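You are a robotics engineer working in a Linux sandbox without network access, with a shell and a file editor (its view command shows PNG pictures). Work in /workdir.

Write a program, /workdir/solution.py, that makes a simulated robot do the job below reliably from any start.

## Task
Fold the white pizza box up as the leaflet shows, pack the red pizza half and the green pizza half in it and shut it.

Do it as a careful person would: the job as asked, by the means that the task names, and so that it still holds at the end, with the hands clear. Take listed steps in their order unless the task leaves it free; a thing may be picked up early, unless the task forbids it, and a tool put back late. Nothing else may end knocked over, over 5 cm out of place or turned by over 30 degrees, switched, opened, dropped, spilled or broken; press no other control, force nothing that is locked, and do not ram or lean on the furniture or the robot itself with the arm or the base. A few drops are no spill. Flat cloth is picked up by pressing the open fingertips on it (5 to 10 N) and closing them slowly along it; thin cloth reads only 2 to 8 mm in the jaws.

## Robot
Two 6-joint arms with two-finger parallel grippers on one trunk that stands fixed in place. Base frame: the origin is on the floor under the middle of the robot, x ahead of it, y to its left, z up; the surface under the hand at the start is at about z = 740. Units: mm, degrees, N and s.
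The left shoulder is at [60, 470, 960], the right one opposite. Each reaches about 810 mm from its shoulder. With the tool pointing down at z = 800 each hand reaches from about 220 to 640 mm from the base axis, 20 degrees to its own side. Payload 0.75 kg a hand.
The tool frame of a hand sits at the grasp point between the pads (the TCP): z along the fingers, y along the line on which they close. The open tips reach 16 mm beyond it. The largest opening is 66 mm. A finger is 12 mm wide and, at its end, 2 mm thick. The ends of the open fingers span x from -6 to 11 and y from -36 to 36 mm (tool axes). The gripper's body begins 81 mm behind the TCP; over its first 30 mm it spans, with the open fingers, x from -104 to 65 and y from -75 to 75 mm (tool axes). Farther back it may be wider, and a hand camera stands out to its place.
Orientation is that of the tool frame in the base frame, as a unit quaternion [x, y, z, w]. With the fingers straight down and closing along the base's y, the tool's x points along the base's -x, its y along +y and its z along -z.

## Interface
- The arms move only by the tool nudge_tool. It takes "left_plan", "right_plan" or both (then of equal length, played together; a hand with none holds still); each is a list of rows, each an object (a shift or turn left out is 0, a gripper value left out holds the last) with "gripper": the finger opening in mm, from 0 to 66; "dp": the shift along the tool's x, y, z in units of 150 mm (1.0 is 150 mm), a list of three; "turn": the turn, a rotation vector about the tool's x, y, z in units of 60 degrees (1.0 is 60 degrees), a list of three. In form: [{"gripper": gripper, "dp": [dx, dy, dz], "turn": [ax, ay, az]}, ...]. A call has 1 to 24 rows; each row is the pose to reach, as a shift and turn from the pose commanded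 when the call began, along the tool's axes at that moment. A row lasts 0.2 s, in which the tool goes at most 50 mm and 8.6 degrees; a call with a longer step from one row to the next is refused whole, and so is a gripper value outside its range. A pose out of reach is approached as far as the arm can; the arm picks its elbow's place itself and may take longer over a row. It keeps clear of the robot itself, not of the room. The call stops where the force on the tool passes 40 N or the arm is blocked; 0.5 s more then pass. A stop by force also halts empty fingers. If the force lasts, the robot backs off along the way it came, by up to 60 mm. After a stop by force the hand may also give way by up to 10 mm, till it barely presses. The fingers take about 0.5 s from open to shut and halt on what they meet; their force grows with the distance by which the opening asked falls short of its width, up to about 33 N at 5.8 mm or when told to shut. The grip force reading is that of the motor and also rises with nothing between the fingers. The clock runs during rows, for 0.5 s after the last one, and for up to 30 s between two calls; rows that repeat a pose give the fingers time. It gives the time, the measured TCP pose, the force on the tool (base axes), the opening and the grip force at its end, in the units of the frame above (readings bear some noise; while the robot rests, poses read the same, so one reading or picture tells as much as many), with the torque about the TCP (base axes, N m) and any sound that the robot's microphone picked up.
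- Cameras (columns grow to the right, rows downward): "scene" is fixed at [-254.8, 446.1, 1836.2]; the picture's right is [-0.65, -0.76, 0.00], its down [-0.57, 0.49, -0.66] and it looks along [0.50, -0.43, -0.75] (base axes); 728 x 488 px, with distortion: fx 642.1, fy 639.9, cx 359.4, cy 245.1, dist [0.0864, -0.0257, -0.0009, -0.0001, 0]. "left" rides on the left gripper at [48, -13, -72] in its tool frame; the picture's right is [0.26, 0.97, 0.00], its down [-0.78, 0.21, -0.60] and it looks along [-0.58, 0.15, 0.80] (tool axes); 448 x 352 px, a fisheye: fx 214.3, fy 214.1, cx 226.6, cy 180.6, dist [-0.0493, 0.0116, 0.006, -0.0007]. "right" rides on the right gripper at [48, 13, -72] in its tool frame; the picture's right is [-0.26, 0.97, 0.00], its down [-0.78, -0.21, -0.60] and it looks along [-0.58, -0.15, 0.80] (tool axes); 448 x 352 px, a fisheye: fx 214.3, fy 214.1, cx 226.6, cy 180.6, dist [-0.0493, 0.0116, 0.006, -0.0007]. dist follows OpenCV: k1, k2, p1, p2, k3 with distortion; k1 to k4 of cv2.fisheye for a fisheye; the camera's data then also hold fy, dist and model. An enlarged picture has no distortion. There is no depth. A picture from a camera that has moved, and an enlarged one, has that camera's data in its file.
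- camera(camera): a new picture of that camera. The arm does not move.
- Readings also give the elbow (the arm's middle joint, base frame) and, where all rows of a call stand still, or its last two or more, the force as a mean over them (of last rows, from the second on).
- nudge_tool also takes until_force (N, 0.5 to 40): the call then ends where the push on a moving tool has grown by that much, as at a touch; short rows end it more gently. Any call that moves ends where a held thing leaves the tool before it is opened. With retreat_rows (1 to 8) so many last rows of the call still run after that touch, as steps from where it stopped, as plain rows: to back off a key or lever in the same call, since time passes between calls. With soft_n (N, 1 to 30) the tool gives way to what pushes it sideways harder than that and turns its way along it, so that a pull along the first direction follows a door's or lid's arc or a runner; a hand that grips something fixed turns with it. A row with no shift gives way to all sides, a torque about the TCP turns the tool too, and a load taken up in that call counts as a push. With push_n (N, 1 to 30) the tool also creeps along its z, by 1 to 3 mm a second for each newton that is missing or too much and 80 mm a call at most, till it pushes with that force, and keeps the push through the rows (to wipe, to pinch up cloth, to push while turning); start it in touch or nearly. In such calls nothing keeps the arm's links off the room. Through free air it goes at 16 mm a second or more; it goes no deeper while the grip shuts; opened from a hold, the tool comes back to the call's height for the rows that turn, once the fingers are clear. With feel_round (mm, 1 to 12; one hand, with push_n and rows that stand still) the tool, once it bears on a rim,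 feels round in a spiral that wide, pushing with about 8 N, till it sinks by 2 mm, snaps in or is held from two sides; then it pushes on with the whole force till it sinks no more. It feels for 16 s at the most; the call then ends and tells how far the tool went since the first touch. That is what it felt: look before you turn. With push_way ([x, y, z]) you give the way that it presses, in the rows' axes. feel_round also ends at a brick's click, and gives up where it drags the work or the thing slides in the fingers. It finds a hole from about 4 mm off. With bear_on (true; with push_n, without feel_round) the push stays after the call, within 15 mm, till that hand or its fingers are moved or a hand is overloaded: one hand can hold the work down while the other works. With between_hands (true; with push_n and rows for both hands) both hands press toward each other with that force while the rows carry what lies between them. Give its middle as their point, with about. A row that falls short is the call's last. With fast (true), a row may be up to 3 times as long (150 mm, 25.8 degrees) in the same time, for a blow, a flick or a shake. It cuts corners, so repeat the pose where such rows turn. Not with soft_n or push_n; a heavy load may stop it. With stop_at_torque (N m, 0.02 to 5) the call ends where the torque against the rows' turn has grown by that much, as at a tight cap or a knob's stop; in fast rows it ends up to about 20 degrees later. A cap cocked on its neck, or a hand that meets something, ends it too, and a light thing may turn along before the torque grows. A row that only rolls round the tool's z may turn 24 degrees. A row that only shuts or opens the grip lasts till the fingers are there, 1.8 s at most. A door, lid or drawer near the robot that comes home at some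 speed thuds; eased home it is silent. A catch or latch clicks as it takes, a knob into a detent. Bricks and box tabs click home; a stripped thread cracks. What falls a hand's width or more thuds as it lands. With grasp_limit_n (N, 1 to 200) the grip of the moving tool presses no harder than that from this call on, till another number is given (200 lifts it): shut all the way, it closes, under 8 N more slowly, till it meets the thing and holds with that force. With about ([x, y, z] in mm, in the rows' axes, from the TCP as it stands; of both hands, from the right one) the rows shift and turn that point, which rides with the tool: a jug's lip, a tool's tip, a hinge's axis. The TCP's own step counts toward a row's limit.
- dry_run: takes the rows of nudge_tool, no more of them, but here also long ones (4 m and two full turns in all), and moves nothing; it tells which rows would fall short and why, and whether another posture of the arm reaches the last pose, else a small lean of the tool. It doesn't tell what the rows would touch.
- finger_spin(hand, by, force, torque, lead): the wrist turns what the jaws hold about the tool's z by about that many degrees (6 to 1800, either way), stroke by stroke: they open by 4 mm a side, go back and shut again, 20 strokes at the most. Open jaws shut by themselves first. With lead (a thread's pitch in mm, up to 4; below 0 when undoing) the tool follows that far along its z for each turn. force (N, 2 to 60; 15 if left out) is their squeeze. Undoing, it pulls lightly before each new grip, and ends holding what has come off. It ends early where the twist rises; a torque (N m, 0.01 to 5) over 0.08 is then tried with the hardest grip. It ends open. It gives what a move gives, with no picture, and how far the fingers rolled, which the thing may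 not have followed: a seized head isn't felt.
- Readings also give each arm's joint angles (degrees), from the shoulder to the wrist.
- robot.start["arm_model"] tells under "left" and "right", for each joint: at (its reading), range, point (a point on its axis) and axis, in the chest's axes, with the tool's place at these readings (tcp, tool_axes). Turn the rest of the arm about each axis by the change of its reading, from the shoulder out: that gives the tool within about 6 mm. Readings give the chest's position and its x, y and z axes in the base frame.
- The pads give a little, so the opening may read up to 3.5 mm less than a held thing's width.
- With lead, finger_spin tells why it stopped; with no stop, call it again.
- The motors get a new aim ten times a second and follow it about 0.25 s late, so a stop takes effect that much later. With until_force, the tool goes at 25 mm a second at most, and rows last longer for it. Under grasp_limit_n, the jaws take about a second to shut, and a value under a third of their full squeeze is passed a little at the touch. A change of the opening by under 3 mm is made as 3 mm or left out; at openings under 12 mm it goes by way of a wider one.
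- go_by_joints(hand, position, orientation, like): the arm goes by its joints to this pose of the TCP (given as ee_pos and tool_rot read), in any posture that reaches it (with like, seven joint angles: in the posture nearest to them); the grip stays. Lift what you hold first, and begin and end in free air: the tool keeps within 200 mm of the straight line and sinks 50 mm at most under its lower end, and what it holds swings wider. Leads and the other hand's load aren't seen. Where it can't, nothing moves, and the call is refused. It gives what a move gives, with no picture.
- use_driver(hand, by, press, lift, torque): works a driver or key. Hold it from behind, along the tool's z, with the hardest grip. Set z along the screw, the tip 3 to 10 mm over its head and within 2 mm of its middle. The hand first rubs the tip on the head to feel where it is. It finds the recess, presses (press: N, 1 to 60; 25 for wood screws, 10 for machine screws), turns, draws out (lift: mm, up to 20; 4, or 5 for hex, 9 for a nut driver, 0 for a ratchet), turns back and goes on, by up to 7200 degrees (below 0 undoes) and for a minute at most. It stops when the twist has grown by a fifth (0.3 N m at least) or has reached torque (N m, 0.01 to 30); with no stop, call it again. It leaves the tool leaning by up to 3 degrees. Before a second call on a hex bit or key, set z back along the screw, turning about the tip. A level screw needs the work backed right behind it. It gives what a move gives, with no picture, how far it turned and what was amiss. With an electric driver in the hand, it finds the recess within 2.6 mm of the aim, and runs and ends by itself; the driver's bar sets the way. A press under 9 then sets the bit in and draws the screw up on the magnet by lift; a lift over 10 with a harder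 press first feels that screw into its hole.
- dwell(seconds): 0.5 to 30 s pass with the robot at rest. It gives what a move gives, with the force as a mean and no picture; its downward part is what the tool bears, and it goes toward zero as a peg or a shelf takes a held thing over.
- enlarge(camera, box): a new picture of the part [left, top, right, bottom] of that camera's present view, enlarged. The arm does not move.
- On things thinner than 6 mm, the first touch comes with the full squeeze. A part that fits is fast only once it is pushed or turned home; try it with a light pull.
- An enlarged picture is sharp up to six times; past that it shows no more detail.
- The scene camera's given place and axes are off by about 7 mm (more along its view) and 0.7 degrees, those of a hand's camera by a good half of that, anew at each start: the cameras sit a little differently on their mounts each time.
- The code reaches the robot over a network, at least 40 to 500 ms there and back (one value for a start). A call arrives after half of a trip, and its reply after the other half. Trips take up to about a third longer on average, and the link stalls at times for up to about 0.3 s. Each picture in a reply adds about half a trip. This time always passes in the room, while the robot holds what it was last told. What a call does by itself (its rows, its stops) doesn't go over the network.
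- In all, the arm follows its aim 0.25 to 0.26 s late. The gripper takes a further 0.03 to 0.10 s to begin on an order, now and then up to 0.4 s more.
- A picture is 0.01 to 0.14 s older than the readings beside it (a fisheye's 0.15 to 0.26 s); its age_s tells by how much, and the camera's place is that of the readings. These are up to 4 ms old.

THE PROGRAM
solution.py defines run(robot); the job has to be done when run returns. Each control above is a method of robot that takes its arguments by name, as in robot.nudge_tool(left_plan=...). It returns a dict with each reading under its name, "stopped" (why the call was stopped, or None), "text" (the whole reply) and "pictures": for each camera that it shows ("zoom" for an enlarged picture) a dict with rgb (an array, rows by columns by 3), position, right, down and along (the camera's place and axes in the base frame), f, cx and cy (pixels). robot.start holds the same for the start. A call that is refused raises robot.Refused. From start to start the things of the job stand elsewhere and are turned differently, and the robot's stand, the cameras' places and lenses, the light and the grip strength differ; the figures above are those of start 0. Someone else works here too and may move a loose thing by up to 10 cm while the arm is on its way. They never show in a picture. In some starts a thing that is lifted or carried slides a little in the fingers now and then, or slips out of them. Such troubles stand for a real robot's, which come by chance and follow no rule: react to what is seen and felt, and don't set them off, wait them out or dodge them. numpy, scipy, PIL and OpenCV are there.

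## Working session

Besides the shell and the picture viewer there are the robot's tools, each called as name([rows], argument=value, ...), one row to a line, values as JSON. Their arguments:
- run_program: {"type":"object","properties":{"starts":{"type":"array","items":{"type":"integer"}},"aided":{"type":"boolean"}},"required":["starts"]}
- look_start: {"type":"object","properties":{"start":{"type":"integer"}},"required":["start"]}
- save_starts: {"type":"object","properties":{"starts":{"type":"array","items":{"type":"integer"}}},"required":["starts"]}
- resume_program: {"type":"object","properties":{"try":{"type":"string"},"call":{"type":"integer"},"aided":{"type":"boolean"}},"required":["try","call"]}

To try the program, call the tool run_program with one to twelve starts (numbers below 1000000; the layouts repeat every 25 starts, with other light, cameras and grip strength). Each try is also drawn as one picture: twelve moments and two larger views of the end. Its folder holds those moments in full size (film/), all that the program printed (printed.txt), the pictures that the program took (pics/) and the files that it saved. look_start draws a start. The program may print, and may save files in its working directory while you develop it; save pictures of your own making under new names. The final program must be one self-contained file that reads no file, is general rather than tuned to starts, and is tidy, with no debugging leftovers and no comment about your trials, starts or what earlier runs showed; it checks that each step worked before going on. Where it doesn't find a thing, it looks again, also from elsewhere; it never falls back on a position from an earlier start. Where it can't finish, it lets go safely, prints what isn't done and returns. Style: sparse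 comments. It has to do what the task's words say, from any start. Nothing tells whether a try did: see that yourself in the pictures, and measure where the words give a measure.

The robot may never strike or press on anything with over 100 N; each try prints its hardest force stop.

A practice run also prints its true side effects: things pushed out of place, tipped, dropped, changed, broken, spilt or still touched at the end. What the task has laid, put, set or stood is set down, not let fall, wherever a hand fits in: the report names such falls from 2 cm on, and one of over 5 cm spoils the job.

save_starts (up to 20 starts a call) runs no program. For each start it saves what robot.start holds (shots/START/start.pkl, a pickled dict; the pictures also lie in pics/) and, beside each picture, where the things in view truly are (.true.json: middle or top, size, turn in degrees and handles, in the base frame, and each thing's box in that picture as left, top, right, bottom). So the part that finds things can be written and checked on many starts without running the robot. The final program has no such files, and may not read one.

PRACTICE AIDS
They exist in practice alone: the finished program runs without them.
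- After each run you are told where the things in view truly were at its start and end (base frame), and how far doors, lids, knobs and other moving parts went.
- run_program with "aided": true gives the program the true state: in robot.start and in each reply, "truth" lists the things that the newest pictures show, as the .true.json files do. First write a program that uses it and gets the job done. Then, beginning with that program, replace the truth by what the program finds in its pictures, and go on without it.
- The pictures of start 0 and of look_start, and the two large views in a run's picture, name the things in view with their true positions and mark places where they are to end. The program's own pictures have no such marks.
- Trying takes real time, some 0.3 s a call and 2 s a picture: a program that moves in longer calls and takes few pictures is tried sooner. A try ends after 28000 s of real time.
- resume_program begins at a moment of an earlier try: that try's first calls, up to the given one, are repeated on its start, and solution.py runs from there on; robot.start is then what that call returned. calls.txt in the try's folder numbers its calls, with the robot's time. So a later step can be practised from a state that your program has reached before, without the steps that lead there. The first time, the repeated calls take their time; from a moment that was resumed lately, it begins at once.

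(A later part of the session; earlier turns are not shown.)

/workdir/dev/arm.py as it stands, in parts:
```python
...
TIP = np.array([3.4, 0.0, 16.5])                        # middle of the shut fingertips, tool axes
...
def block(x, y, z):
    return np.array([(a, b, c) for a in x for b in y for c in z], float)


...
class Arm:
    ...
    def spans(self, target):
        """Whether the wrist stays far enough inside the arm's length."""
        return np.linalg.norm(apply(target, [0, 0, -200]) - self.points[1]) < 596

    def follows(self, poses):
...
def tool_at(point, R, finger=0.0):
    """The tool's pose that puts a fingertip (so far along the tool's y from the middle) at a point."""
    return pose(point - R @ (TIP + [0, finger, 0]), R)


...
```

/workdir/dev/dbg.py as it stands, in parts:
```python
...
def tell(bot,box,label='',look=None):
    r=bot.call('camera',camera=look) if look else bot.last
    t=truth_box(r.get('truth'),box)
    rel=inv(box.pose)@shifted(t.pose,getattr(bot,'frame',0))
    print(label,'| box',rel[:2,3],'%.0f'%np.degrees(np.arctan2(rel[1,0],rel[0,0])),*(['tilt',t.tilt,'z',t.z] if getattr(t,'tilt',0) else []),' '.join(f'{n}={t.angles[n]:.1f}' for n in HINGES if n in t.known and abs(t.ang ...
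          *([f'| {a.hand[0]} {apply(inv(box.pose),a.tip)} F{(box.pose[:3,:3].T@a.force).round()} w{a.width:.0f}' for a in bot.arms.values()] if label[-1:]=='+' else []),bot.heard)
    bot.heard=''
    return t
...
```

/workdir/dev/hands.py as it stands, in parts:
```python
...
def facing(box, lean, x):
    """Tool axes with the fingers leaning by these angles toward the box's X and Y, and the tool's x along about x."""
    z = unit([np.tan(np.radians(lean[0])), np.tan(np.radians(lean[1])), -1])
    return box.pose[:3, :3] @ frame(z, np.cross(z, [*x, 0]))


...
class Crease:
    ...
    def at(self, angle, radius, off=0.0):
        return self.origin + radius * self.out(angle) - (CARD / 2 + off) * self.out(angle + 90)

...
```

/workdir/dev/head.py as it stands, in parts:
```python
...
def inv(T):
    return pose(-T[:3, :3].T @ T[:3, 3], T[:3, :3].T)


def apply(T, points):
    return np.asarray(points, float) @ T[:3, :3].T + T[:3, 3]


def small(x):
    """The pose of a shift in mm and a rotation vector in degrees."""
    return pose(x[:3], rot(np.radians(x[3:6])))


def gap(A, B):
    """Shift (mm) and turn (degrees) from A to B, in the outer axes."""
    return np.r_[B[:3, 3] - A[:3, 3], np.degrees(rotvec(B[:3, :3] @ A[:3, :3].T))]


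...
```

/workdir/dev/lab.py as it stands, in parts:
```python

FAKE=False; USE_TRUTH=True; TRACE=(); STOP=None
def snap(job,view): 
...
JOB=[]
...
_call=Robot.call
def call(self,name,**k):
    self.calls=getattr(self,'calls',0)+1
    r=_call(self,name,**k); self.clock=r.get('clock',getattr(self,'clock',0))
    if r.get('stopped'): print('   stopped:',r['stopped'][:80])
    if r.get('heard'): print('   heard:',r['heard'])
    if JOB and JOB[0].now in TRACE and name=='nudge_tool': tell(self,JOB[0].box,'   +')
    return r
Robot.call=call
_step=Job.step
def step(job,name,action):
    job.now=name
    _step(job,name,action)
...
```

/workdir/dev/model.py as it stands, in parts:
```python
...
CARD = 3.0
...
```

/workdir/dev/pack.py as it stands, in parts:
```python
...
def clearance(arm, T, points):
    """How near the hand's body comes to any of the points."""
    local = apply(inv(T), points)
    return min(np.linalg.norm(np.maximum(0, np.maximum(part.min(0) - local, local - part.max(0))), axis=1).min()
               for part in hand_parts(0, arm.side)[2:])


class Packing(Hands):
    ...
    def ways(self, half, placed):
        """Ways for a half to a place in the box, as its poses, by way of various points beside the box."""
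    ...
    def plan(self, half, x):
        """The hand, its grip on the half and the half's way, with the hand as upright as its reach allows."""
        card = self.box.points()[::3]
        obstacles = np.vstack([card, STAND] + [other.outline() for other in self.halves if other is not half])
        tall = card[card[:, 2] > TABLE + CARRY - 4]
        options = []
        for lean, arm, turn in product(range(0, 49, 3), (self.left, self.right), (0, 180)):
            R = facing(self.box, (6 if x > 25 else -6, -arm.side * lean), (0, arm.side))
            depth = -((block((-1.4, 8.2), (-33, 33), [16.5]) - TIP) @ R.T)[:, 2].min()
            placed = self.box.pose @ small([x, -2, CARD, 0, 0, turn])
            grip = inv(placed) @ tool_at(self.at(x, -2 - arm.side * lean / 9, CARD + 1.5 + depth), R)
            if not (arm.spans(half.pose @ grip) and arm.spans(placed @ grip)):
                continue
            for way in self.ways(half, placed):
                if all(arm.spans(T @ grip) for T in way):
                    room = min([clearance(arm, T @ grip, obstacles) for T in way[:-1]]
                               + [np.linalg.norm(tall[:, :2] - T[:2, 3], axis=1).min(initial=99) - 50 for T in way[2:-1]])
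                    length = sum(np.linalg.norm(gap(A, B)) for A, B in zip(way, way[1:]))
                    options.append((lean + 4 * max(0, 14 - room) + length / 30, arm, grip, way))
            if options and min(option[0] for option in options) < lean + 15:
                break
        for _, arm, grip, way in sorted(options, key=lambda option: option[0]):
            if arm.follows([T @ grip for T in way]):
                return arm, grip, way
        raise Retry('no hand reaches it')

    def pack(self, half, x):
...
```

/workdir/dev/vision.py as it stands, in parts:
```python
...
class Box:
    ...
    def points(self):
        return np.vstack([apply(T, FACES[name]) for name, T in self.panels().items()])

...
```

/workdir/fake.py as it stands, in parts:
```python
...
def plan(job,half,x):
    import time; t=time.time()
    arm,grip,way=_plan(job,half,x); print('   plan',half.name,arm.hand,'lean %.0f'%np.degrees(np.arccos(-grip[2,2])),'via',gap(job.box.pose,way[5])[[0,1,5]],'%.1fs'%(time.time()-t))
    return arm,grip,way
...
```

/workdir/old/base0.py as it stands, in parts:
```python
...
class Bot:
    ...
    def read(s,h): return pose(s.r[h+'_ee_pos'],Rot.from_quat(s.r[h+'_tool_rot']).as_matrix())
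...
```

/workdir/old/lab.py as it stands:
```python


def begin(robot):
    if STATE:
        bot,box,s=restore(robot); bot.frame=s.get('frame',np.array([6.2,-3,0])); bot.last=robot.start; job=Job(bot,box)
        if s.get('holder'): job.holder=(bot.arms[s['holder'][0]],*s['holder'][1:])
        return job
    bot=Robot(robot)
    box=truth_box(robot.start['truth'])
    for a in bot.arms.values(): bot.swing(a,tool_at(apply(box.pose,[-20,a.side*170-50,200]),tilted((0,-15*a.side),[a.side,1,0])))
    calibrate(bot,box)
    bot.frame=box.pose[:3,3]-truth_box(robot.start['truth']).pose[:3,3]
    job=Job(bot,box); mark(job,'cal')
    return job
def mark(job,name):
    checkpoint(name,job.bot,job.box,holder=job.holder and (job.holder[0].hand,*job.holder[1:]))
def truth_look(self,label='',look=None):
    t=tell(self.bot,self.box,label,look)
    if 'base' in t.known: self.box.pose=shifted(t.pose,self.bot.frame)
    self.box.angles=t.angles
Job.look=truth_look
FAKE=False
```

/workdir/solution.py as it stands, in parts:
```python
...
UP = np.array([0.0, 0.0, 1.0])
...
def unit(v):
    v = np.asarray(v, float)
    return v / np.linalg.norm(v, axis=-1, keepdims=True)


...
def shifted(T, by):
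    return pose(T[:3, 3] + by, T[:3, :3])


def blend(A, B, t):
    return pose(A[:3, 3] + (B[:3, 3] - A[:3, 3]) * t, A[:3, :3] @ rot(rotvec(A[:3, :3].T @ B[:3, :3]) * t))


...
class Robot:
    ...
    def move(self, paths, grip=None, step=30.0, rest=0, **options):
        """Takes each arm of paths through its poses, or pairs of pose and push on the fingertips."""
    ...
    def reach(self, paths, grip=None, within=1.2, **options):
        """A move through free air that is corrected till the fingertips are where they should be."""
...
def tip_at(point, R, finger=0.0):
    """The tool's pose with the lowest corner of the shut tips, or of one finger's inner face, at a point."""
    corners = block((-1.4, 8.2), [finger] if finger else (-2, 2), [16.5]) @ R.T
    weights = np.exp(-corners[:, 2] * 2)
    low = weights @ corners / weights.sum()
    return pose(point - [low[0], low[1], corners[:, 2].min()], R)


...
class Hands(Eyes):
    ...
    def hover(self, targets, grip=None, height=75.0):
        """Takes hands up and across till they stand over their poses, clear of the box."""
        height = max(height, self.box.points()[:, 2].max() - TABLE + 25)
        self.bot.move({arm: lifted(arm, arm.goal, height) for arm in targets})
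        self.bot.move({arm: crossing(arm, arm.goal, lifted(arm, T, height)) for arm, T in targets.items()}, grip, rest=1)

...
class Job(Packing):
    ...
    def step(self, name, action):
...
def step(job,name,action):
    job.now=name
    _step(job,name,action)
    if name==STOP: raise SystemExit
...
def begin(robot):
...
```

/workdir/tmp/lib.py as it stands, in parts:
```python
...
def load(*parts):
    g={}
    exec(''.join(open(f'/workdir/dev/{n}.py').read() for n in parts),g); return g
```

```bash
cd /workdir && python3 - <<'E'
p='dev/arm.py'; s=open(p).read()
s=s.replace('''        """Whether the wrist stays far enough inside the arm's length."""
        return np.linalg.norm(apply(target, [0, 0, -200]) - self.points[1]) < 596
''','''        """Whether the arm's length and the shoulder's range let the wrist get to where this pose needs it."""
        x, y, z = apply(target, [0, 0, -200]) - self.points[1]
        return np.linalg.norm([x, y, z]) < 596 and np.hypot(np.hypot(x, y) - 301, min(z - 53, 0)) < 298
''')
open(p,'w').write(s)
p='dev/pack.py'; s=open(p).read()
old=s[s.index("        options = []\n        for lean, arm, turn"):s.index("        for _, arm, grip, way in sorted")]
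new='''        options, styles = [], product(range(0, 43, 3), (6, 10), (0, 8, 16))
        for cost, lean, aside, short in sorted((n + max(0, n - 24) + 2.5 * (a - 6) + s * s / 20, n, a, s) for n, a, s in styles):
            if options and min(option[0] for option in options) < cost + 15:
                break
            for arm, turn in product((self.left, self.right), (0, 180)):
                R = facing(self.box, (-aside, -arm.side * lean), (0, arm.side))
                depth = -((block((-1.4, 8.2), (-33, 33), [16.5]) - TIP) @ R.T)[:, 2].min()
                placed = self.box.pose @ small([x, -2, CARD, 0, 0, turn])
                grip = inv(placed) @ tool_at(self.at(x, arm.side * (short - lean / 9) - 2, CARD + 1 + depth), R)
                if not (arm.spans(half.pose @ grip) and arm.spans(placed @ grip)):
                    continue
                for way in self.ways(half, placed):
                    if all(arm.spans(T @ grip) for T in way):
                        room = min([clearance(arm, T @ grip, obstacles) for T in way]
                                   + [np.linalg.norm(tall[:, :2] - T[:2, 3], axis=1).min(initial=99) - 50 for T in way[2:-1]])
                        length = sum(np.linalg.norm(gap(A, B)) for A, B in zip(way, way[1:]))
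                        options.append((cost + 4 * max(0, 14 - room) + length / 30, arm, grip, way))
'''
s=s.replace(old,new)
open(p,'w').write(s)
p='fake.py'; s=open(p).read()
s=s.replace("'via',gap(","'grip',apply(grip,TIP),'side %.0f'%np.degrees(np.arcsin(abs(grip[2,1]))),'via',gap(")
open(p,'w').write(s)
E
./mk && (python3 fake.py pack $(seq 0 12) > tmp/f1.txt 2>&1 & python3 fake.py pack $(seq 13 24) > tmp/f2.txt 2>&1; wait); cat tmp/f1.txt tmp/f2.txt
```

```text
layout 0
   plan red right lean 31 grip [-0.   4.7  9.1] side 10 via [139.5 -20.5 135.5] 0.2s
   plan green right lean 13 grip [0.  1.3 5.4] side 6 via [100.  -15.  -35.6] 0.1s
layout 1
   plan red left lean 16 grip [-0.  -1.7  5.7] side 6 via [142.  50.  43.] 0.1s
   plan green left lean 30 grip [  0.  -12.7   6.8] side 6 via [ 116.5    5.  -137. ] 0.1s
layout 2
   plan red right lean 8 grip [-0.   0.7  4.9] side 6 via [100.  -15.  -35.6] 0.0s
   plan green right lean 25 grip [-0.  -2.7  6.4] side 6 via [119.5 -44.  135.5] 0.1s
layout 3
   plan red left lean 11 grip [-0.  -1.   5.2] side 6 via [143.5  69.   48. ] 0.1s
   plan green left lean 28 grip [-0.  -5.   8.9] side 10 via [ 126.   24. -132.] 0.1s
layout 4
   plan red left lean 34 grip [0.  4.3 9.3] side 10 via [145.5  14.   47.5] 0.1s
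   plan green right lean 31 grip [ 0.  -4.7  9.1] side 10 via [100. -15. -34.] 0.4s
layout 5
   plan red left lean 34 grip [0.  4.3 9.3] side 10 via [136.5   8.   48.5] 0.1s
   plan green right lean 25 grip [ 0.  -5.3  6.4] side 6 via [120.  -36.5 -41.5] 0.1s
layout 6
   plan red right lean 11 grip [-0.   1.   5.2] side 6 via [100.  -15.   -8.3] 0.1s
   plan green right lean 19 grip [-0.  -2.   5.9] side 6 via [100.  -15.  146.8] 0.1s
layout 7
   plan red right lean 8 grip [-0.   0.7  4.9] side 6 via [100.  -15.  -34.8] 0.0s
   plan green right lean 22 grip [-0.  -2.3  6.2] side 6 via [109.  -33.5 136.5] 0.1s
layout 8
   plan red right lean 37 grip [-0.   4.   9.5] side 10 via [144.5 -18.5 135. ] 0.9s
  ** pack:1030 gap 3 cam-lid
  ** pack:1033 gap 3 cam-lid
  ** pack:1034 gap 7 cam-lid
   plan green right lean 19 grip [0.  2.  5.9] side 6 via [100. -15. -36.] 0.1s
layout 9
   plan red left lean 19 grip [ 0.  -2.   5.9] side 6 via [130.   29.5  46. ] 0.1s
   plan green right lean 30 grip [-0.  -4.7  6.8] side 6 via [109.  -15.5 -44. ] 0.1s
layout 10
   plan red right lean 22 grip [0.  2.3 6.2] side 6 via [100.  -15.   -8.6] 0.2s
   plan green right lean 37 grip [-0.  -4.   9.5] side 10 via [100.  -15.  145.6] 1.4s
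  ** pack:1028 gap 8 cam-wingL
layout 11
   plan red left lean 19 grip [ 0.  -2.   5.9] side 6 via [123.   18.   44.5] 0.1s
   plan green right lean 22 grip [0.  2.3 6.2] side 6 via [100.  -27.  -45.5] 0.1s
layout 12
   plan red left lean 11 grip [-0.  -1.   5.2] side 6 via [137.5  59.   48. ] 0.1s
   plan green left lean 31 grip [-0.  -4.7  9.1] side 10 via [ 119.5   14.  -132. ] 0.1s
layout 13
   plan red left lean 6 grip [-0.   0.   4.4] side 6 via [130.5  82.   43. ] 0.0s
   plan green left lean 13 grip [-0.   1.3  5.4] side 6 via [ 104.5   37.  -137. ] 0.1s
layout 14
   plan red left lean 8 grip [-0.  -0.7  4.9] side 6 via [125.5  51.   45. ] 0.1s
   plan green left lean 27 grip [-0.  -5.   6.6] side 6 via [ 103.5    6.  -135. ] 0.1s
layout 15
   plan red left lean 13 grip [ 0.  -1.3  5.4] side 6 via [125.   38.5  40.5] 0.1s
   plan green left lean 27 grip [-0.  -5.   6.6] side 6 via [  96.    -6.  -139.5] 0.1s
layout 16
   plan red left lean 13 grip [ 0.  -1.3  5.4] side 6 via [121.5  35.   44.5] 0.1s
   plan green right lean 26 grip [ 0.  -5.3  8.6] side 10 via [ 98.5 -10.  -45.5] 0.1s
layout 17
   plan red left lean 6 grip [-0.   0.   4.4] side 6 via [115.5  59.5  47. ] 0.1s
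   plan green left lean 22 grip [-0.   2.3  6.2] side 6 via [  96.5   14.5 -133. ] 0.1s
layout 18
   plan red left lean 13 grip [ 0.  -1.3  5.4] side 6 via [136.  51.  44.] 0.1s
   plan green left lean 28 grip [-0.  -5.   8.9] side 10 via [ 112.    6. -136.] 0.1s
layout 19
   plan red left lean 19 grip [ 0.  -2.   5.9] side 6 via [115.5  12.5  39. ] 0.1s
   plan green right lean 11 grip [-0.   1.   5.2] side 6 via [ 84.  -31.5 -51. ] 0.1s
layout 20
   plan red left lean 19 grip [ 0.  -2.   5.9] side 6 via [116.   15.5  44.5] 0.1s
   plan green right lean 16 grip [-0.   1.7  5.7] side 6 via [ 92.5 -29.5 -45.5] 0.1s
layout 21
   plan red left lean 13 grip [ 0.  -1.3  5.4] side 6 via [147.  71.  46.] 0.1s
   plan green left lean 30 grip [ 0.  -4.7  6.8] side 6 via [ 126.5   26.  -134. ] 0.1s
layout 22
   plan red left lean 6 grip [-0.   0.   4.4] side 6 via [114.5  55.   50. ] 0.1s
   plan green left lean 23 grip [-0.   2.3  8.4] side 10 via [ 100.    10.5 -130. ] 0.1s
layout 23
   plan red left lean 25 grip [ 0.  -2.7  6.4] side 6 via [139.5  27.5  44. ] 0.1s
   plan green right lean 37 grip [0.  4.  9.5] side 10 via [116.  -17.5 -46. ] 1.0s
layout 24
   plan red left lean 13 grip [ 0.  -1.3  5.4] side 6 via [134.   45.5  45.5] 0.1s
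   plan green left lean 34 grip [-0.  -4.3  9.3] side 10 via [ 113.     0.5 -134.5] 0.1s
```

run_program(starts=[5], aided=true)

```text
start 5: the program ran to its end; ended at 982 s after 657 calls; force stops 0; side effects: none; picture: runs/050_start5/film.png
truly, at the start (base frame, mm): white pizza box middle [385.0, -11.0, 741.0], turned -175.0 degrees; red pizza half middle [587.0, 28.0, 756.0], turned 97.0 degrees; white pizza box inside top [386.0, -12.0, 743.0], turned -175.0 degrees; green pizza half middle [598.0, -61.0, 756.0], turned -83.0 degrees; white pizza box lid middle [400.0, -188.0, 741.0], turned to -0.0 degrees (shut 90.0, open 0.0); white pizza box right lid wing middle [312.0, -198.0, 741.0], turned to 0.0 degrees (shut 90.0, open 0.0); white pizza box inner wall middle [374.0, 132.0, 741.0], turned to 0.0 degrees (shut 90.0, open 0.0); white pizza box wall top middle [376.0, 107.0, 741.0], turned to -0.0 degrees (shut 90.0, open 0.0); white pizza box lid flap middle [406.0, -270.0, 741.0], turned to 0.0 degrees (shut 90.0, open 0.0); white pizza box front wall middle [378.0, 81.0, 741.0], turned to -0.0 degrees (shut 90.0, open 0.0); white pizza box back wall middle [393.0, -102.0, 741.0], turned to -0.0 degrees (shut 90.0, open 0.0); white pizza box right back ear middle [294.0, -110.0, 741.0], turned to 0.0 degrees (shut 90.0, open 0.0); white pizza box left front ear middle [476.0, 91.0, 741.0], turned to -0.0 degrees (shut 90.0, open 0.0); white pizza box left lid wing middle [489.0, -184.0, 741.0], turned to 0.0 degrees (shut 90.0, open 0.0); white pizza box right front ear middle [279.0, 75.0, 741.0], turned to -0.0 degrees (shut 90.0, open 0.0); white pizza box left back ear middle [491.0, -94.0, 741.0], turned to 0.0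 degrees (shut 90.0, open 0.0)
truly, at the end (base frame, mm): white pizza box middle [328.0, 7.0, 741.0], turned 179.0 degrees; red pizza half middle [378.0, 3.0, 751.0], turned 0.0 degrees; white pizza box inside top [328.0, 5.0, 743.0], turned 179.0 degrees; green pizza half middle [302.0, 6.0, 751.0], turned 0.0 degrees; white pizza box lid flap middle [326.0, -198.0, 867.0], turned to 52.5 degrees (shut 90.0, open 0.0); white pizza box right lid wing middle [254.0, -139.0, 824.0], turned to 88.6 degrees (shut 90.0, open 0.0); white pizza box lid middle [326.0, -148.0, 809.0], turned to -0.5 degrees (shut 90.0, open 0.0); white pizza box wall top middle [329.0, 73.0, 787.0], turned to 86.5 degrees (shut 90.0, open 0.0); white pizza box left lid wing middle [398.0, -140.0, 824.0], turned to 92.9 degrees (shut 90.0, open 0.0); white pizza box front wall middle [329.0, 76.0, 764.0], turned to 89.4 degrees (shut 90.0, open 0.0); white pizza box inner wall middle [329.0, 69.0, 765.0], turned to 92.5 degrees (shut 90.0, open 0.0); white pizza box right side middle [252.0, 8.0, 764.0], turned to 90.0 degrees (shut 90.0, open 0.0); white pizza box right back ear middle [276.0, -58.0, 764.0], turned to 91.1 degrees (shut 90.0, open 0.0); white pizza box back wall middle [327.0, -80.0, 756.0], turned to 38.8 degrees (shut 90.0, open 0.0); white pizza box left back ear middle [379.0, -60.0, 764.0], turned to 88.1 degrees (shut 90.0, open 0.0); white pizza box left side middle [405.0, 6.0, 764.0], turned to 89.0 degrees (shut 90.0, open 0.0)
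truly, parts that move: white pizza box lid turns from 90 (shut) to 0 (open) degrees: -0 at the start, -0.5 to 13.4 on the way, -0.5 at the end; white pizza box right lid wing turns from 90 (shut) to 0 (open) degrees: 0 at the start, 0 to 150.2 on the way, 88.6 at the end; white pizza box inner wall turns from 90 (shut) to 0 (open) degrees: 0 at the start, 0 to 109.4 on the way, 92.5 at the end; white pizza box wall top turns from 90 (shut) to 0 (open) degrees: -0 at the start, -0 to 97.1 on the way, 86.5 at the end; white pizza box lid flap turns from 90 (shut) to 0 (open) degrees: 0 at the start, 0 to 92.8 on the way, 52.5 at the end; white pizza box front wall turns from 90 (shut) to 0 (open) degrees: -0 at the start, -0 to 90.5 on the way, 89.4 at the end; white pizza box back wall turns from 90 (shut) to 0 (open) degrees: -0 at the start, -0.6 to 90.6 on the way, 38.8 at the end; white pizza box right back ear turns from 90 (shut) to 0 (open) degrees: 0 at the start, -68.1 to 156.7 on the way, 91.1 at the end
calibration 0.66 [5, 5]
3 start | 387 -7 5 
5 place | 369 22 1 
7 place | 366 25 1 
10 sideL | 365 27 1 sideL=95 fearL=-41 bearL=-41
13 sideR | 367 27 1 sideR=93 fearR=-37 bearR=-37
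16 bearR | 367 27 1 sideR=87 bearR=92
19 fearR | 367 28 1 fearR=93
22 bearL | 368 27 1 sideL=85 bearL=88
24 place | 367 27 1 
27 fearL | 367 27 1 fearL=89
30 front | 371 25 1 front=90 top=78 inner=101 sideL=90 sideR=90 fearR=90
32 place | 363 28 0 
   heard: click, click
34 top | 363 28 0 top=91 inner=88
36 place | 354 98 -1 
39 wingL | 357 96 -2 wingL=93
42 wingR | 357 95 -1 wingR=89
45 flap | 357 95 -1 flap=52
48 back | 357 95 -1 back=42
50 place | 327 9 0 
52 red | 329 10 -1  [15. -4.  3. -3.] [271. -67.   8. -82.]
54 aside | 329 10 -1  [37. -6.  3. -4.] [271. -67.   8. -82.]
56 green | 329 10 -1  [48. -5.  3.  3.] [-24.  -1.   3.   0.]
58 red | 294 13 -2  [50. -5.  3.  1.] [-23.   1.   3.   0.]
60 place | 328 11 -1 
62 red | 294 14 -2  [50. -4.  3.  1.] [-24.   1.   3.   1.]
64 place | 330 10 -1 
66 red | 294 13 -2  [50. -5.  3.  1.] [-26.   0.   3.   1.]
68 place | 330 11 -1 
FAILED red
! 330 11 -1 front=89 top=86 inner=92 back=39 flap=52 sideL=89 sideR=90 fearL=90 fearR=90 bearL=88 bearR=91 wingL=93 wingR=89
```

```bash
cd /workdir && ls runs/050_start5/pics | wc -l; ls runs/050_start5/pics | grep png | tail -50 | tr '\n' ' '; python3 - <<'E'
import pickle,cv2,numpy as np
ims=[]
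for k in (51,52,53,54,55,56):
    d=pickle.load(open(f'/workdir/runs/050_start5/d_{k:03d}.pkl','rb'))
    print(k,d['kind'],len(d['views']))
    for v in d['views']: ims.append(v['data']['rgb'][...,::-1])
while len(ims)%3: ims.append(ims[0]*0)
cv2.imwrite('/workdir/tmp/a.png',np.vstack([np.hstack(ims[i:i+3]) for i in range(0,len(ims),3)]))
E
```

```text
246
366_left.png 367_right.png 376_right.png 394_left.png 395_right.png 398_left.png 399_right.png 407_right.png 426_left.png 427_right.png 430_left.png 431_right.png 437_right.png 457_left.png 458_right.png 462_left.png 463_right.png 469_right.png 482_left.png 483_right.png 490_left.png 499_left.png 500_right.png 509_left.png 528_left.png 529_right.png 534_left.png 547_left.png 548_right.png 557_right.png 575_left.png 576_right.png 585_left.png 604_left.png 605_right.png 612_left.png 621_left.png 622_right.png 630_left.png 648_left.png 649_right.png 656_left.png 667_left.png 668_right.png 676_left.png 692_left.png 693_right.png 700_left.png 712_left.png 713_right.png 51 confirm red 1
52 red 2
53 confirm aside 1
54 aside 2
55 confirm green 1
56 green 2
```

View /workdir/tmp/a.png

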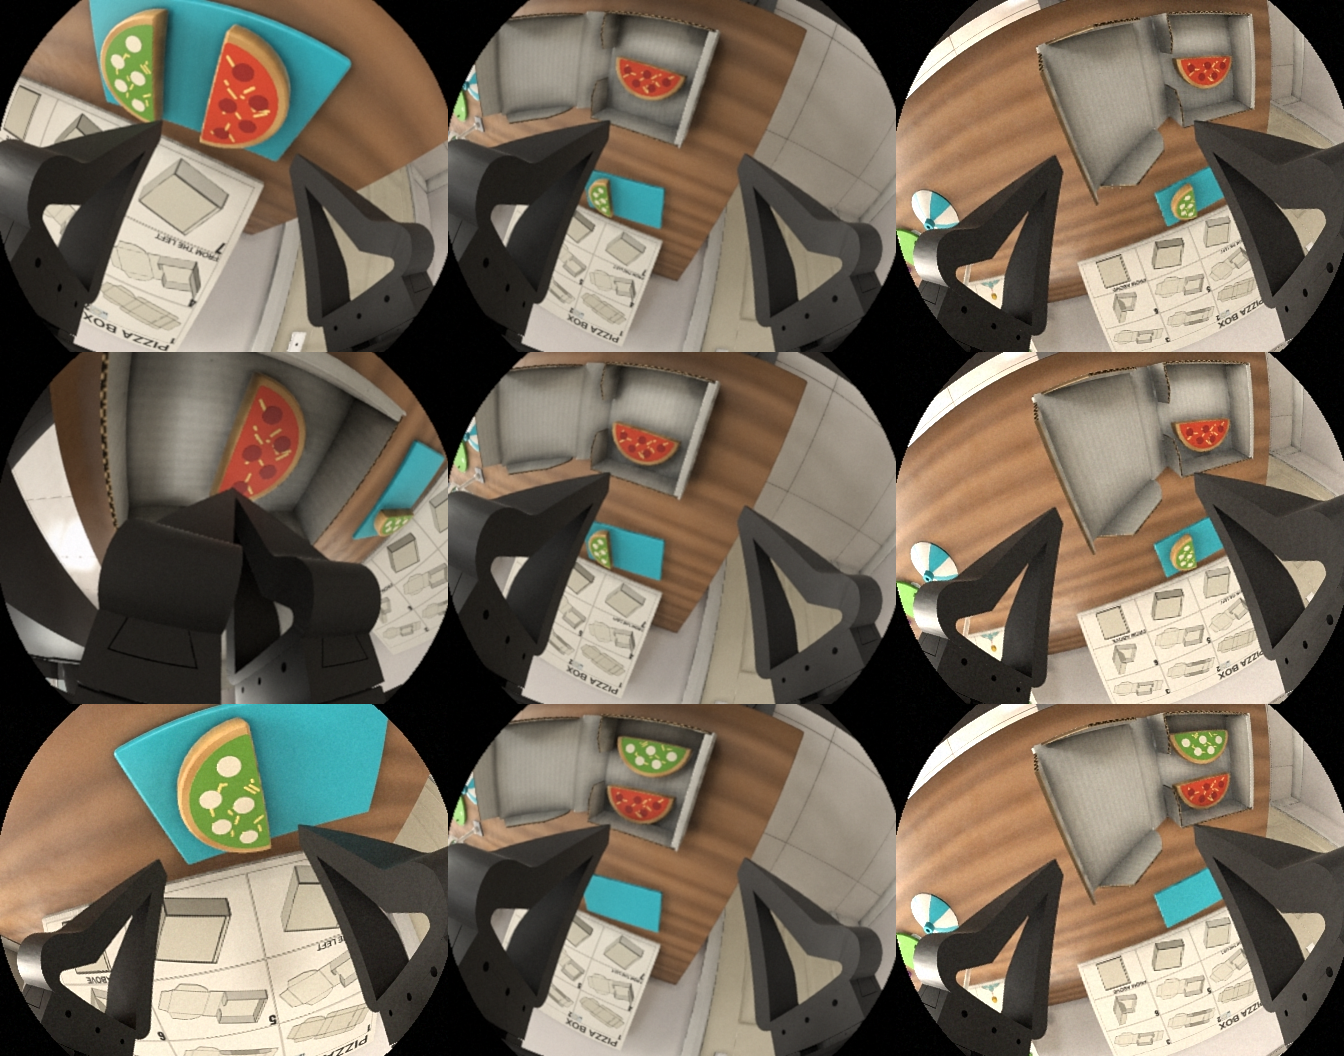

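```bash
cd /workdir && python3 - <<'E'
p='dev/lab.py'; s=open(p).read()
s=s.replace("""    if JOB and JOB[0].now in TRACE and name=='nudge_tool': tell(self,JOB[0].box,'   +')
""","""    if JOB and JOB[0].now in TRACE and name=='nudge_tool':
        if PEEK:
            self.calls+=1; self.last=_call(self,'camera',camera=PEEK)
            print('     ',*[f"{x['name'][:3]} {apply(inv(JOB[0].box.pose),np.array(x['centre'])+self.frame)} {x['yaw']:.0f} t{x['tilt']:.0f}" for x in self.last['truth'] if 'half' in x['name'] and 'goal' not in x['name']],end='')
        tell(self,JOB[0].box,'   +')
""").replace("TRACE=();","TRACE=(); PEEK=None;")
open(p,'w').write(s)
E
./mk @050/54 "TRACE=('green',)" "PEEK='scene'" "STOP='green'"
```

```text
050_start5 call 496 clock 775.8 [['496', '776.0', 's', 'camera']]
```

resume_program(try="050_start5", call=496, aided=true)

```text
start 5: the program ran to its end; ended at 820 s after 55 calls; force stops 0; side effects: none; picture: runs/051_start5/film.png
truly, at the start (base frame, mm): white pizza box middle [385.0, -11.0, 741.0], turned -175.0 degrees; red pizza half middle [587.0, 28.0, 756.0], turned 97.0 degrees; white pizza box inside top [386.0, -12.0, 743.0], turned -175.0 degrees; green pizza half middle [598.0, -61.0, 756.0], turned -83.0 degrees; white pizza box lid middle [400.0, -188.0, 741.0], turned to -0.0 degrees (shut 90.0, open 0.0); white pizza box right lid wing middle [312.0, -198.0, 741.0], turned to 0.0 degrees (shut 90.0, open 0.0); white pizza box inner wall middle [374.0, 132.0, 741.0], turned to 0.0 degrees (shut 90.0, open 0.0); white pizza box wall top middle [376.0, 107.0, 741.0], turned to -0.0 degrees (shut 90.0, open 0.0); white pizza box lid flap middle [406.0, -270.0, 741.0], turned to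 0.0 degrees (shut 90.0, open 0.0); white pizza box front wall middle [378.0, 81.0, 741.0], turned to -0.0 degrees (shut 90.0, open 0.0); white pizza box back wall middle [393.0, -102.0, 741.0], turned to -0.0 degrees (shut 90.0, open 0.0); white pizza box right back ear middle [294.0, -110.0, 741.0], turned to 0.0 degrees (shut 90.0, open 0.0); white pizza box left front ear middle [476.0, 91.0, 741.0], turned to -0.0 degrees (shut 90.0, open 0.0); white pizza box left lid wing middle [489.0, -184.0, 741.0], turned to 0.0 degrees (shut 90.0, open 0.0); white pizza box right front ear middle [279.0, 75.0, 741.0], turned to -0.0 degrees (shut 90.0, open 0.0); white pizza box left back ear middle [491.0, -94.0, 741.0], turned to 0.0 degrees (shut 90.0, open 0.0)
truly, at the end (base frame, mm): white pizza box middle [327.0, 6.0, 741.0], turned 179.0 degrees; red pizza half middle [367.0, 1.0, 751.0], turned -3.0 degrees; white pizza box inside top [327.0, 4.0, 743.0], turned 179.0 degrees; green pizza half middle [303.0, 4.0, 751.0], turned -1.0 degrees; white pizza box lid flap middle [322.0, -194.0, 872.0], turned to 52.6 degrees (shut 90.0, open 0.0); white pizza box lid middle [323.0, -146.0, 813.0], turned to -0.0 degrees (shut 90.0, open 0.0); white pizza box right lid wing middle [251.0, -136.0, 827.0], turned to 88.7 degrees (shut 90.0, open 0.0); white pizza box left lid wing middle [395.0, -139.0, 827.0], turned to 93.0 degrees (shut 90.0, open 0.0); white pizza box wall top middle [328.0, 72.0, 787.0], turned to 89.0 degrees (shut 90.0, open 0.0); white pizza box front wall middle [328.0, 75.0, 764.0], turned to 89.4 degrees (shut 90.0, open 0.0); white pizza box inner wall middle [328.0, 68.0, 764.0], turned to 90.1 degrees (shut 90.0, open 0.0); white pizza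 box right front ear middle [280.0, 73.0, 764.0], turned to 89.6 degrees (shut 90.0, open 0.0); white pizza box back wall middle [325.0, -81.0, 756.0], turned to 40.7 degrees (shut 90.0, open 0.0); white pizza box right side middle [250.0, 7.0, 764.0], turned to 90.0 degrees (shut 90.0, open 0.0); white pizza box right back ear middle [274.0, -58.0, 764.0], turned to 91.3 degrees (shut 90.0, open 0.0); white pizza box left back ear middle [377.0, -62.0, 764.0], turned to 88.2 degrees (shut 90.0, open 0.0)
truly, parts that move: white pizza box lid turns from 90 (shut) to 0 (open) degrees: -0 at the start, -0.3 to 13.4 on the way, -0 at the end; white pizza box right lid wing turns from 90 (shut) to 0 (open) degrees: 0 at the start, 0 to 150.2 on the way, 88.7 at the end; white pizza box inner wall turns from 90 (shut) to 0 (open) degrees: 0 at the start, 0 to 109.4 on the way, 90.1 at the end; white pizza box wall top turns from 90 (shut) to 0 (open) degrees: -0 at the start, -0 to 97.1 on the way, 89 at the end; white pizza box lid flap turns from 90 (shut) to 0 (open) degrees: 0 at the start, 0 to 92.8 on the way, 52.6 at the end; white pizza box front wall turns from 90 (shut) to 0 (open) degrees: -0 at the start, -0 to 90.5 on the way, 89.4 at the end; white pizza box back wall turns from 90 (shut) to 0 (open) degrees: -0 at the start, -0.6 to 90.6 on the way, 40.7 at the end; white pizza box right back ear turns from 90 (shut) to 0 (open) degrees: 0 at the start, -68.1 to 156.7 on the way, 91.3 at the end
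244.4 201.2] F[ 6. -5. -0.] w66 | r [269.9 -60.4  22.7] F[3. 2. 3.] w66 
      red [37.1 -5.4 11. ] -5 t0 gre [272.1 -62.3  16. ] -83 t0   + | box [0. 0.] -0  | l [ -1.8 244.4 201.2] F[ 5. -5.  0.] w66 | r [268.4 -62.2  17.1] F[-15. -12.   2.] w66 
      red [37.1 -5.4 11. ] -5 t0 gre [272.1 -62.3  16. ] -83 t0   + | box [0. 0.] -0  | l [ -1.8 244.4 201.2] F[ 7. -6.  0.] w66 | r [268.2 -62.8  16.7] F[-16. -12.   3.] w66 
      red [37.1 -5.4 11. ] -5 t0 gre [272.1 -62.3  16. ] -83 t0   + | box [0. 0.] -0  | l [ -1.9 244.4 201.2] F[ 5. -5. -1.] w66 | r [267.  -62.7  16.1] F[4. 2. 2.] w66 
      red [37.1 -5.4 11. ] -5 t0 gre [273.2 -66.2  17. ] -82 t0   + | box [0. 0.] -0  | l [ -1.9 244.4 201.2] F[ 6. -5. -0.] w66 | r [267.3 -62.3  15.5] F[-1.  0.  1.] w49 
      red [37.1 -5.4 11. ] -5 t0 gre [-25.   -1.4  63. ] -1 t0   + | box [0. 0.] -0  | l [ -1.9 244.4 201.2] F[ 6. -5.  0.] w66 | r [-27.9  -7.6  61.1] F[ 6.  8. -4.] w49 
      red [37.1 -5.4 11. ] -5 t0 gre [-26.   -1.5  30. ] -1 t1   + | box [0. 0.] -0  | l [ -1.9 244.4 201.2] F[ 7. -6.  0.] w66 | r [-29.   -8.   28.1] F[1. 2. 3.] w49 
      red [37.1 -5.4 11. ] -5 t0 gre [-25.9  -3.5  28. ] -1 t0   + | box [0. 0.] -0  | l [ -1.9 244.4 201.2] F[ 6. -5.  0.] w66 | r [-28.4  -9.1  26.3] F[-5. -7.  3.] w49 
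      red [37.1 -5.4 11. ] -5 t0 gre [-25.   -2.4  29. ] -1 t1   + | box [0. 0.] -0  | l [ -1.9 244.4 201.2] F[ 7. -5.  1.] w66 | r [-28.2  -8.   26.7] F[-4. -4.  1.] w49 
      red [37.1 -5.4 11. ] -5 t0 gre [-24.   -2.4  11. ] -1 t0   + | box [0. 0.] -0  | l [ -1.9 244.4 201.2] F[ 6. -5.  1.] w66 | r [-26.5  -8.6   8.9] F[2. 2. 5.] w49 
      red [40.1 -4.3 11. ] -3 t0 gre [-24.   -2.4  11. ] -1 t0   + | box [0. 0.] -0  | l [ -1.9 244.4 201.2] F[ 6. -6. -0.] w66 | r [-28.   -8.6   8.5] F[ 1. -0. -3.] w56 
      red [40.1 -4.3 11. ] -3 t0 gre [-24.   -2.4  11. ] -1 t0   + | box [0. 0.] -0  | l [ -1.9 244.4 201.2] F[ 6. -5.  0.] w66 | r [-27.7  -8.7  30.8] F[-1. -2. -4.] w56 
      red [40.1 -4.3 11. ] -3 t0 gre [-24.   -2.4  11. ] -1 t0   + | box [0. 0.] -0  | l [ -4.  246.2 200.5] F[ 0. -0. -0.] w66 | r [-28.2  -6.9 171.8] F[-0. -1. -4.] w56 
      red [40.1 -4.3 11. ] -3 t0 gre [-24.   -2.4  11. ] -1 t0   + | box [0. 0.] -0  | l [-17.8  81.4 194.7] F[-5.  9. -2.] w66 | r [ -12.4 -169.9  195.3] F[ 5.  5. -1.] w66 
56 green | 329 10 -1  [40. -5.  3. -2.] [-24.  -2.   3.   0.]
! 329 10 -1 front=89 top=89 inner=90 back=41 flap=53 sideL=89 sideR=90 fearL=90 fearR=90 bearL=88 bearR=91 wingL=93 wingR=89
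```

```bash
cd /workdir && python3 - <<'E'
p='dev/pack.py'; s=open(p).read()
s+='''
    def slide(self, half, x):
        """Slides a half on the base to its place, by the friction of the fingertips on its top."""
        arm, now = self.left, inv(self.box.pose) @ half.pose
        target = self.box.pose @ small([x, -2, CARD, 0, 0, 180 * (now[0, 0] < 0)])
        grip = inv(target) @ tip_at(apply(target, [-4, 0, 16]), facing(self.box, (0, -3), (-1, 0)))
        poses = [blend(half.pose, target, t) @ grip for t in np.linspace(0, 1, 5)]
        push = PUSH * unit(poses[-1][:3, 3] - poses[0][:3, 3]) - PRESS * UP
        self.hover({arm: poses[0]}, {arm: 24})
        self.confirm(arm)
        self.bot.reach({arm: shifted(poses[0], 10 * UP)})
        self.bot.move({arm: [poses[0], (poses[0], -PRESS * UP)] + [(T, push) for T in poses]}, step=3, rest=1)
        self.bot.move({arm: [poses[-1], shifted(poses[-1], 15 * UP)]}, step=5)
'''
open('dev/pack_try.py','w').write(s)
E
cp dev/pack.py dev/pack_old.py; cp dev/pack_try.py dev/pack.py
cat > tmp/exp.py <<'E'

PUSH,PRESS=3,8
def run(robot):
    Job.look,Job.confirm,Job.confirm_half=truth_look,truth_confirm,truth_confirm
    job=begin(robot)
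    job.step('red',lambda:job.slide(job.halves[0],30))
    job.step('red',lambda:job.slide(job.halves[1],-35))
E
./mk @050/56 "TRACE=('red',)" "PEEK='scene'" && cat tmp/exp.py >> solution.py
```

```text
050_start5 call 523 clock 813.9 [['523', '814.1', 's', 'camera']]
```

resume_program(try="050_start5", call=523, aided=true)

```text
start 5: the program ran to its end; ended at 848 s after 44 calls; force stops 0; side effects: none; picture: runs/052_start5/film.png
truly, at the start (base frame, mm): white pizza box middle [385.0, -11.0, 741.0], turned -175.0 degrees; red pizza half middle [587.0, 28.0, 756.0], turned 97.0 degrees; white pizza box inside top [386.0, -12.0, 743.0], turned -175.0 degrees; green pizza half middle [598.0, -61.0, 756.0], turned -83.0 degrees; white pizza box lid middle [400.0, -188.0, 741.0], turned to -0.0 degrees (shut 90.0, open 0.0); white pizza box right lid wing middle [312.0, -198.0, 741.0], turned to 0.0 degrees (shut 90.0, open 0.0); white pizza box inner wall middle [374.0, 132.0, 741.0], turned to 0.0 degrees (shut 90.0, open 0.0); white pizza box wall top middle [376.0, 107.0, 741.0], turned to -0.0 degrees (shut 90.0, open 0.0); white pizza box lid flap middle [406.0, -270.0, 741.0], turned to 0.0 degrees (shut 90.0, open 0.0); white pizza box front wall middle [378.0, 81.0, 741.0], turned to -0.0 degrees (shut 90.0, open 0.0); white pizza box back wall middle [393.0, -102.0, 741.0], turned to -0.0 degrees (shut 90.0, open 0.0); white pizza box right back ear middle [294.0, -110.0, 741.0], turned to 0.0 degrees (shut 90.0, open 0.0); white pizza box left front ear middle [476.0, 91.0, 741.0], turned to -0.0 degrees (shut 90.0, open 0.0); white pizza box left lid wing middle [489.0, -184.0, 741.0], turned to 0.0 degrees (shut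 90.0, open 0.0); white pizza box right front ear middle [279.0, 75.0, 741.0], turned to -0.0 degrees (shut 90.0, open 0.0); white pizza box left back ear middle [491.0, -94.0, 741.0], turned to 0.0 degrees (shut 90.0, open 0.0)
truly, at the end (base frame, mm): white pizza box middle [327.0, 6.0, 741.0], turned 179.0 degrees; red pizza half middle [375.0, 1.0, 751.0], turned 2.0 degrees; white pizza box inside top [327.0, 4.0, 743.0], turned 179.0 degrees; green pizza half middle [303.0, 5.0, 751.0], turned -1.0 degrees; white pizza box lid flap middle [322.0, -194.0, 872.0], turned to 52.5 degrees (shut 90.0, open 0.0); white pizza box lid middle [323.0, -146.0, 813.0], turned to -0.0 degrees (shut 90.0, open 0.0); white pizza box right lid wing middle [251.0, -136.0, 827.0], turned to 88.7 degrees (shut 90.0, open 0.0); white pizza box left lid wing middle [395.0, -139.0, 827.0], turned to 93.0 degrees (shut 90.0, open 0.0); white pizza box wall top middle [328.0, 72.0, 787.0], turned to 89.0 degrees (shut 90.0, open 0.0); white pizza box front wall middle [328.0, 75.0, 764.0], turned to 89.3 degrees (shut 90.0, open 0.0); white pizza box inner wall middle [328.0, 68.0, 764.0], turned to 90.1 degrees (shut 90.0, open 0.0); white pizza box right front ear middle [280.0, 73.0, 764.0], turned to 89.6 degrees (shut 90.0, open 0.0); white pizza box back wall middle [325.0, -81.0, 756.0], turned to 40.6 degrees (shut 90.0, open 0.0); white pizza box right side middle [250.0, 7.0, 764.0], turned to 90.0 degrees (shut 90.0, open 0.0); white pizza box right back ear middle [274.0, -58.0, 764.0], turned to 91.3 degrees (shut 90.0, open 0.0); white pizza box left back ear middle [376.0, -62.0, 764.0], turned to 88.2 degrees (shut 90.0, open 0.0)
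truly, parts that move: white pizza box lid turns from 90 (shut) to 0 (open) degrees: -0 at the start, -0 to -0 on the way, -0 at the end; white pizza box right lid wing turns from 90 (shut) to 0 (open) degrees: 0 at the start, 0 to 88.7 on the way, 88.7 at the end; white pizza box inner wall turns from 90 (shut) to 0 (open) degrees: 0 at the start, 0 to 90.1 on the way, 90.1 at the end; white pizza box wall top turns from 90 (shut) to 0 (open) degrees: -0 at the start, -0 to 89 on the way, 89 at the end; white pizza box lid flap turns from 90 (shut) to 0 (open) degrees: 0 at the start, 0 to 52.6 on the way, 52.5 at the end; white pizza box front wall turns from 90 (shut) to 0 (open) degrees: -0 at the start, -0 to 89.4 on the way, 89.3 at the end; white pizza box back wall turns from 90 (shut) to 0 (open) degrees: -0 at the start, -0 to 40.7 on the way, 40.6 at the end; white pizza box right back ear turns from 90 (shut) to 0 (open) degrees: 0 at the start, 0 to 91.3 on the way, 91.3 at the end
 ] -1 t0   + | box [0. 0.] -0  | l [29.3 -1.5 18.8] F[ 9. -9.  6.] w24 | r [ -11.4 -170.   194.3] F[ 5.  6. -0.] w66 
      red [48.1 -4.2 11. ] 2 t0 gre [-24.   -1.4  11. ] -1 t0   + | box [0. 0.] -0  | l [28.1 -0.7 29.9] F[ 1. -2. -5.] w24 | r [ -11.4 -170.   194.3] F[ 6.  6. -0.] w66 
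      red [48.1 -4.2 11. ] 2 t0 gre [-24.   -1.4  11. ] -1 t0   + | box [0. 0.] -0  | l [ 25.9  -1.5 169.7] F[-0.  1. -4.] w24 | r [ -12.3 -169.7  194.5] F[ 3.  7. -2.] w66 
      red [48.1 -4.2 11. ] 2 t0 gre [-24.   -1.4  11. ] -1 t0   + | box [0. 0.] -0  | l [-16.   79.6 194.4] F[  6. -10.   1.] w66 | r [ -13.1 -171.7  194. ] F[ 2.  2. -2.] w66 
58 red | 329 10 -1  [48. -5.  3.  3.] [-24.  -1.   3.   0.]
      red [48.1 -4.2 11. ] 2 t0 gre [-24.   -1.4  11. ] -1 t0   + | box [0. 0.] -0  | l [-16.   79.6 194.3] F[ 6. -8.  0.] w66 | r [ -13.2 -171.8  193.9] F[ 3.  2. -2.] w66 
      red [48.1 -4.2 11. ] 2 t0 gre [-24.   -1.4  11. ] -1 t0   + | box [0. 0.] -0  | l [-28.   -1.4 174.2] F[-6. 12. -2.] w24 | r [ -13.2 -171.8  193.9] F[ 3.  2. -2.] w66 
      red [48.1 -4.2 11. ] 2 t0 gre [-24.   -1.4  11. ] -1 t0   + | box [0. 0.] -0  | l [-26.6  -2.1  30.9] F[ 2. -2.  3.] w24 | r [ -13.2 -171.8  193.9] F[ 3.  3. -2.] w66 
      red [48.1 -4.2 11. ] 2 t0 gre [-24.   -1.4  11. ] -1 t0   + | box [0. 0.] -0  | l [-28.   -0.3  27.9] F[-5. 11.  2.] w24 | r [ -13.2 -171.8  193.9] F[ 2.  2. -2.] w66 
      red [48.1 -4.2 11. ] 2 t0 gre [-24.   -1.4  11. ] -1 t0   + | box [0. 0.] -0  | l [-28.3  -2.5  27.8] F[ 1. -1. -4.] w24 | r [ -13.2 -171.8  193.9] F[ 2.  3. -1.] w66 
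      red [48.1 -4.2 11. ] 2 t0 gre [-24.   -1.4  11. ] -1 t0   + | box [0. 0.] -0  | l [-27.4  -2.   27.9] F[ 3. -5. -3.] w24 | r [ -13.2 -171.8  193.9] F[ 3.  1. -2.] w66 
      red [48.1 -4.2 11. ] 2 t0 gre [-24.   -1.4  11. ] -1 t0   + | box [0. 0.] -0  | l [-35.2  -2.   18.7] F[ 7. -8.  6.] w24 | r [ -13.2 -171.8  194. ] F[ 2.  3. -2.] w66 
      red [48.1 -4.2 11. ] 2 t0 gre [-24.   -1.4  11. ] -1 t0   + | box [0. 0.] -0  | l [-36.5  -0.4  30.9] F[-0. -0. -6.] w24 | r [ -13.2 -171.8  194. ] F[ 3.  2. -2.] w66 
      red [48.1 -4.2 11. ] 2 t0 gre [-24.   -1.4  11. ] -1 t0   + | box [0. 0.] -0  | l [-38.8  -1.7 172. ] F[ 1.  1. -5.] w24 | r [ -12.2 -168.9  194.7] F[ 4.  5. -2.] w66 
      red [48.1 -4.2 11. ] 2 t0 gre [-24.   -1.4  11. ] -1 t0   + | box [0. 0.] -0  | l [-16.5  79.7 195.6] F[ 5. -9.  1.] w66 | r [ -12.7 -170.3  194.4] F[ 2.  2. -3.] w66 
60 red | 329 10 -1  [48. -5.  3.  3.] [-24.  -1.   3.   0.]
```

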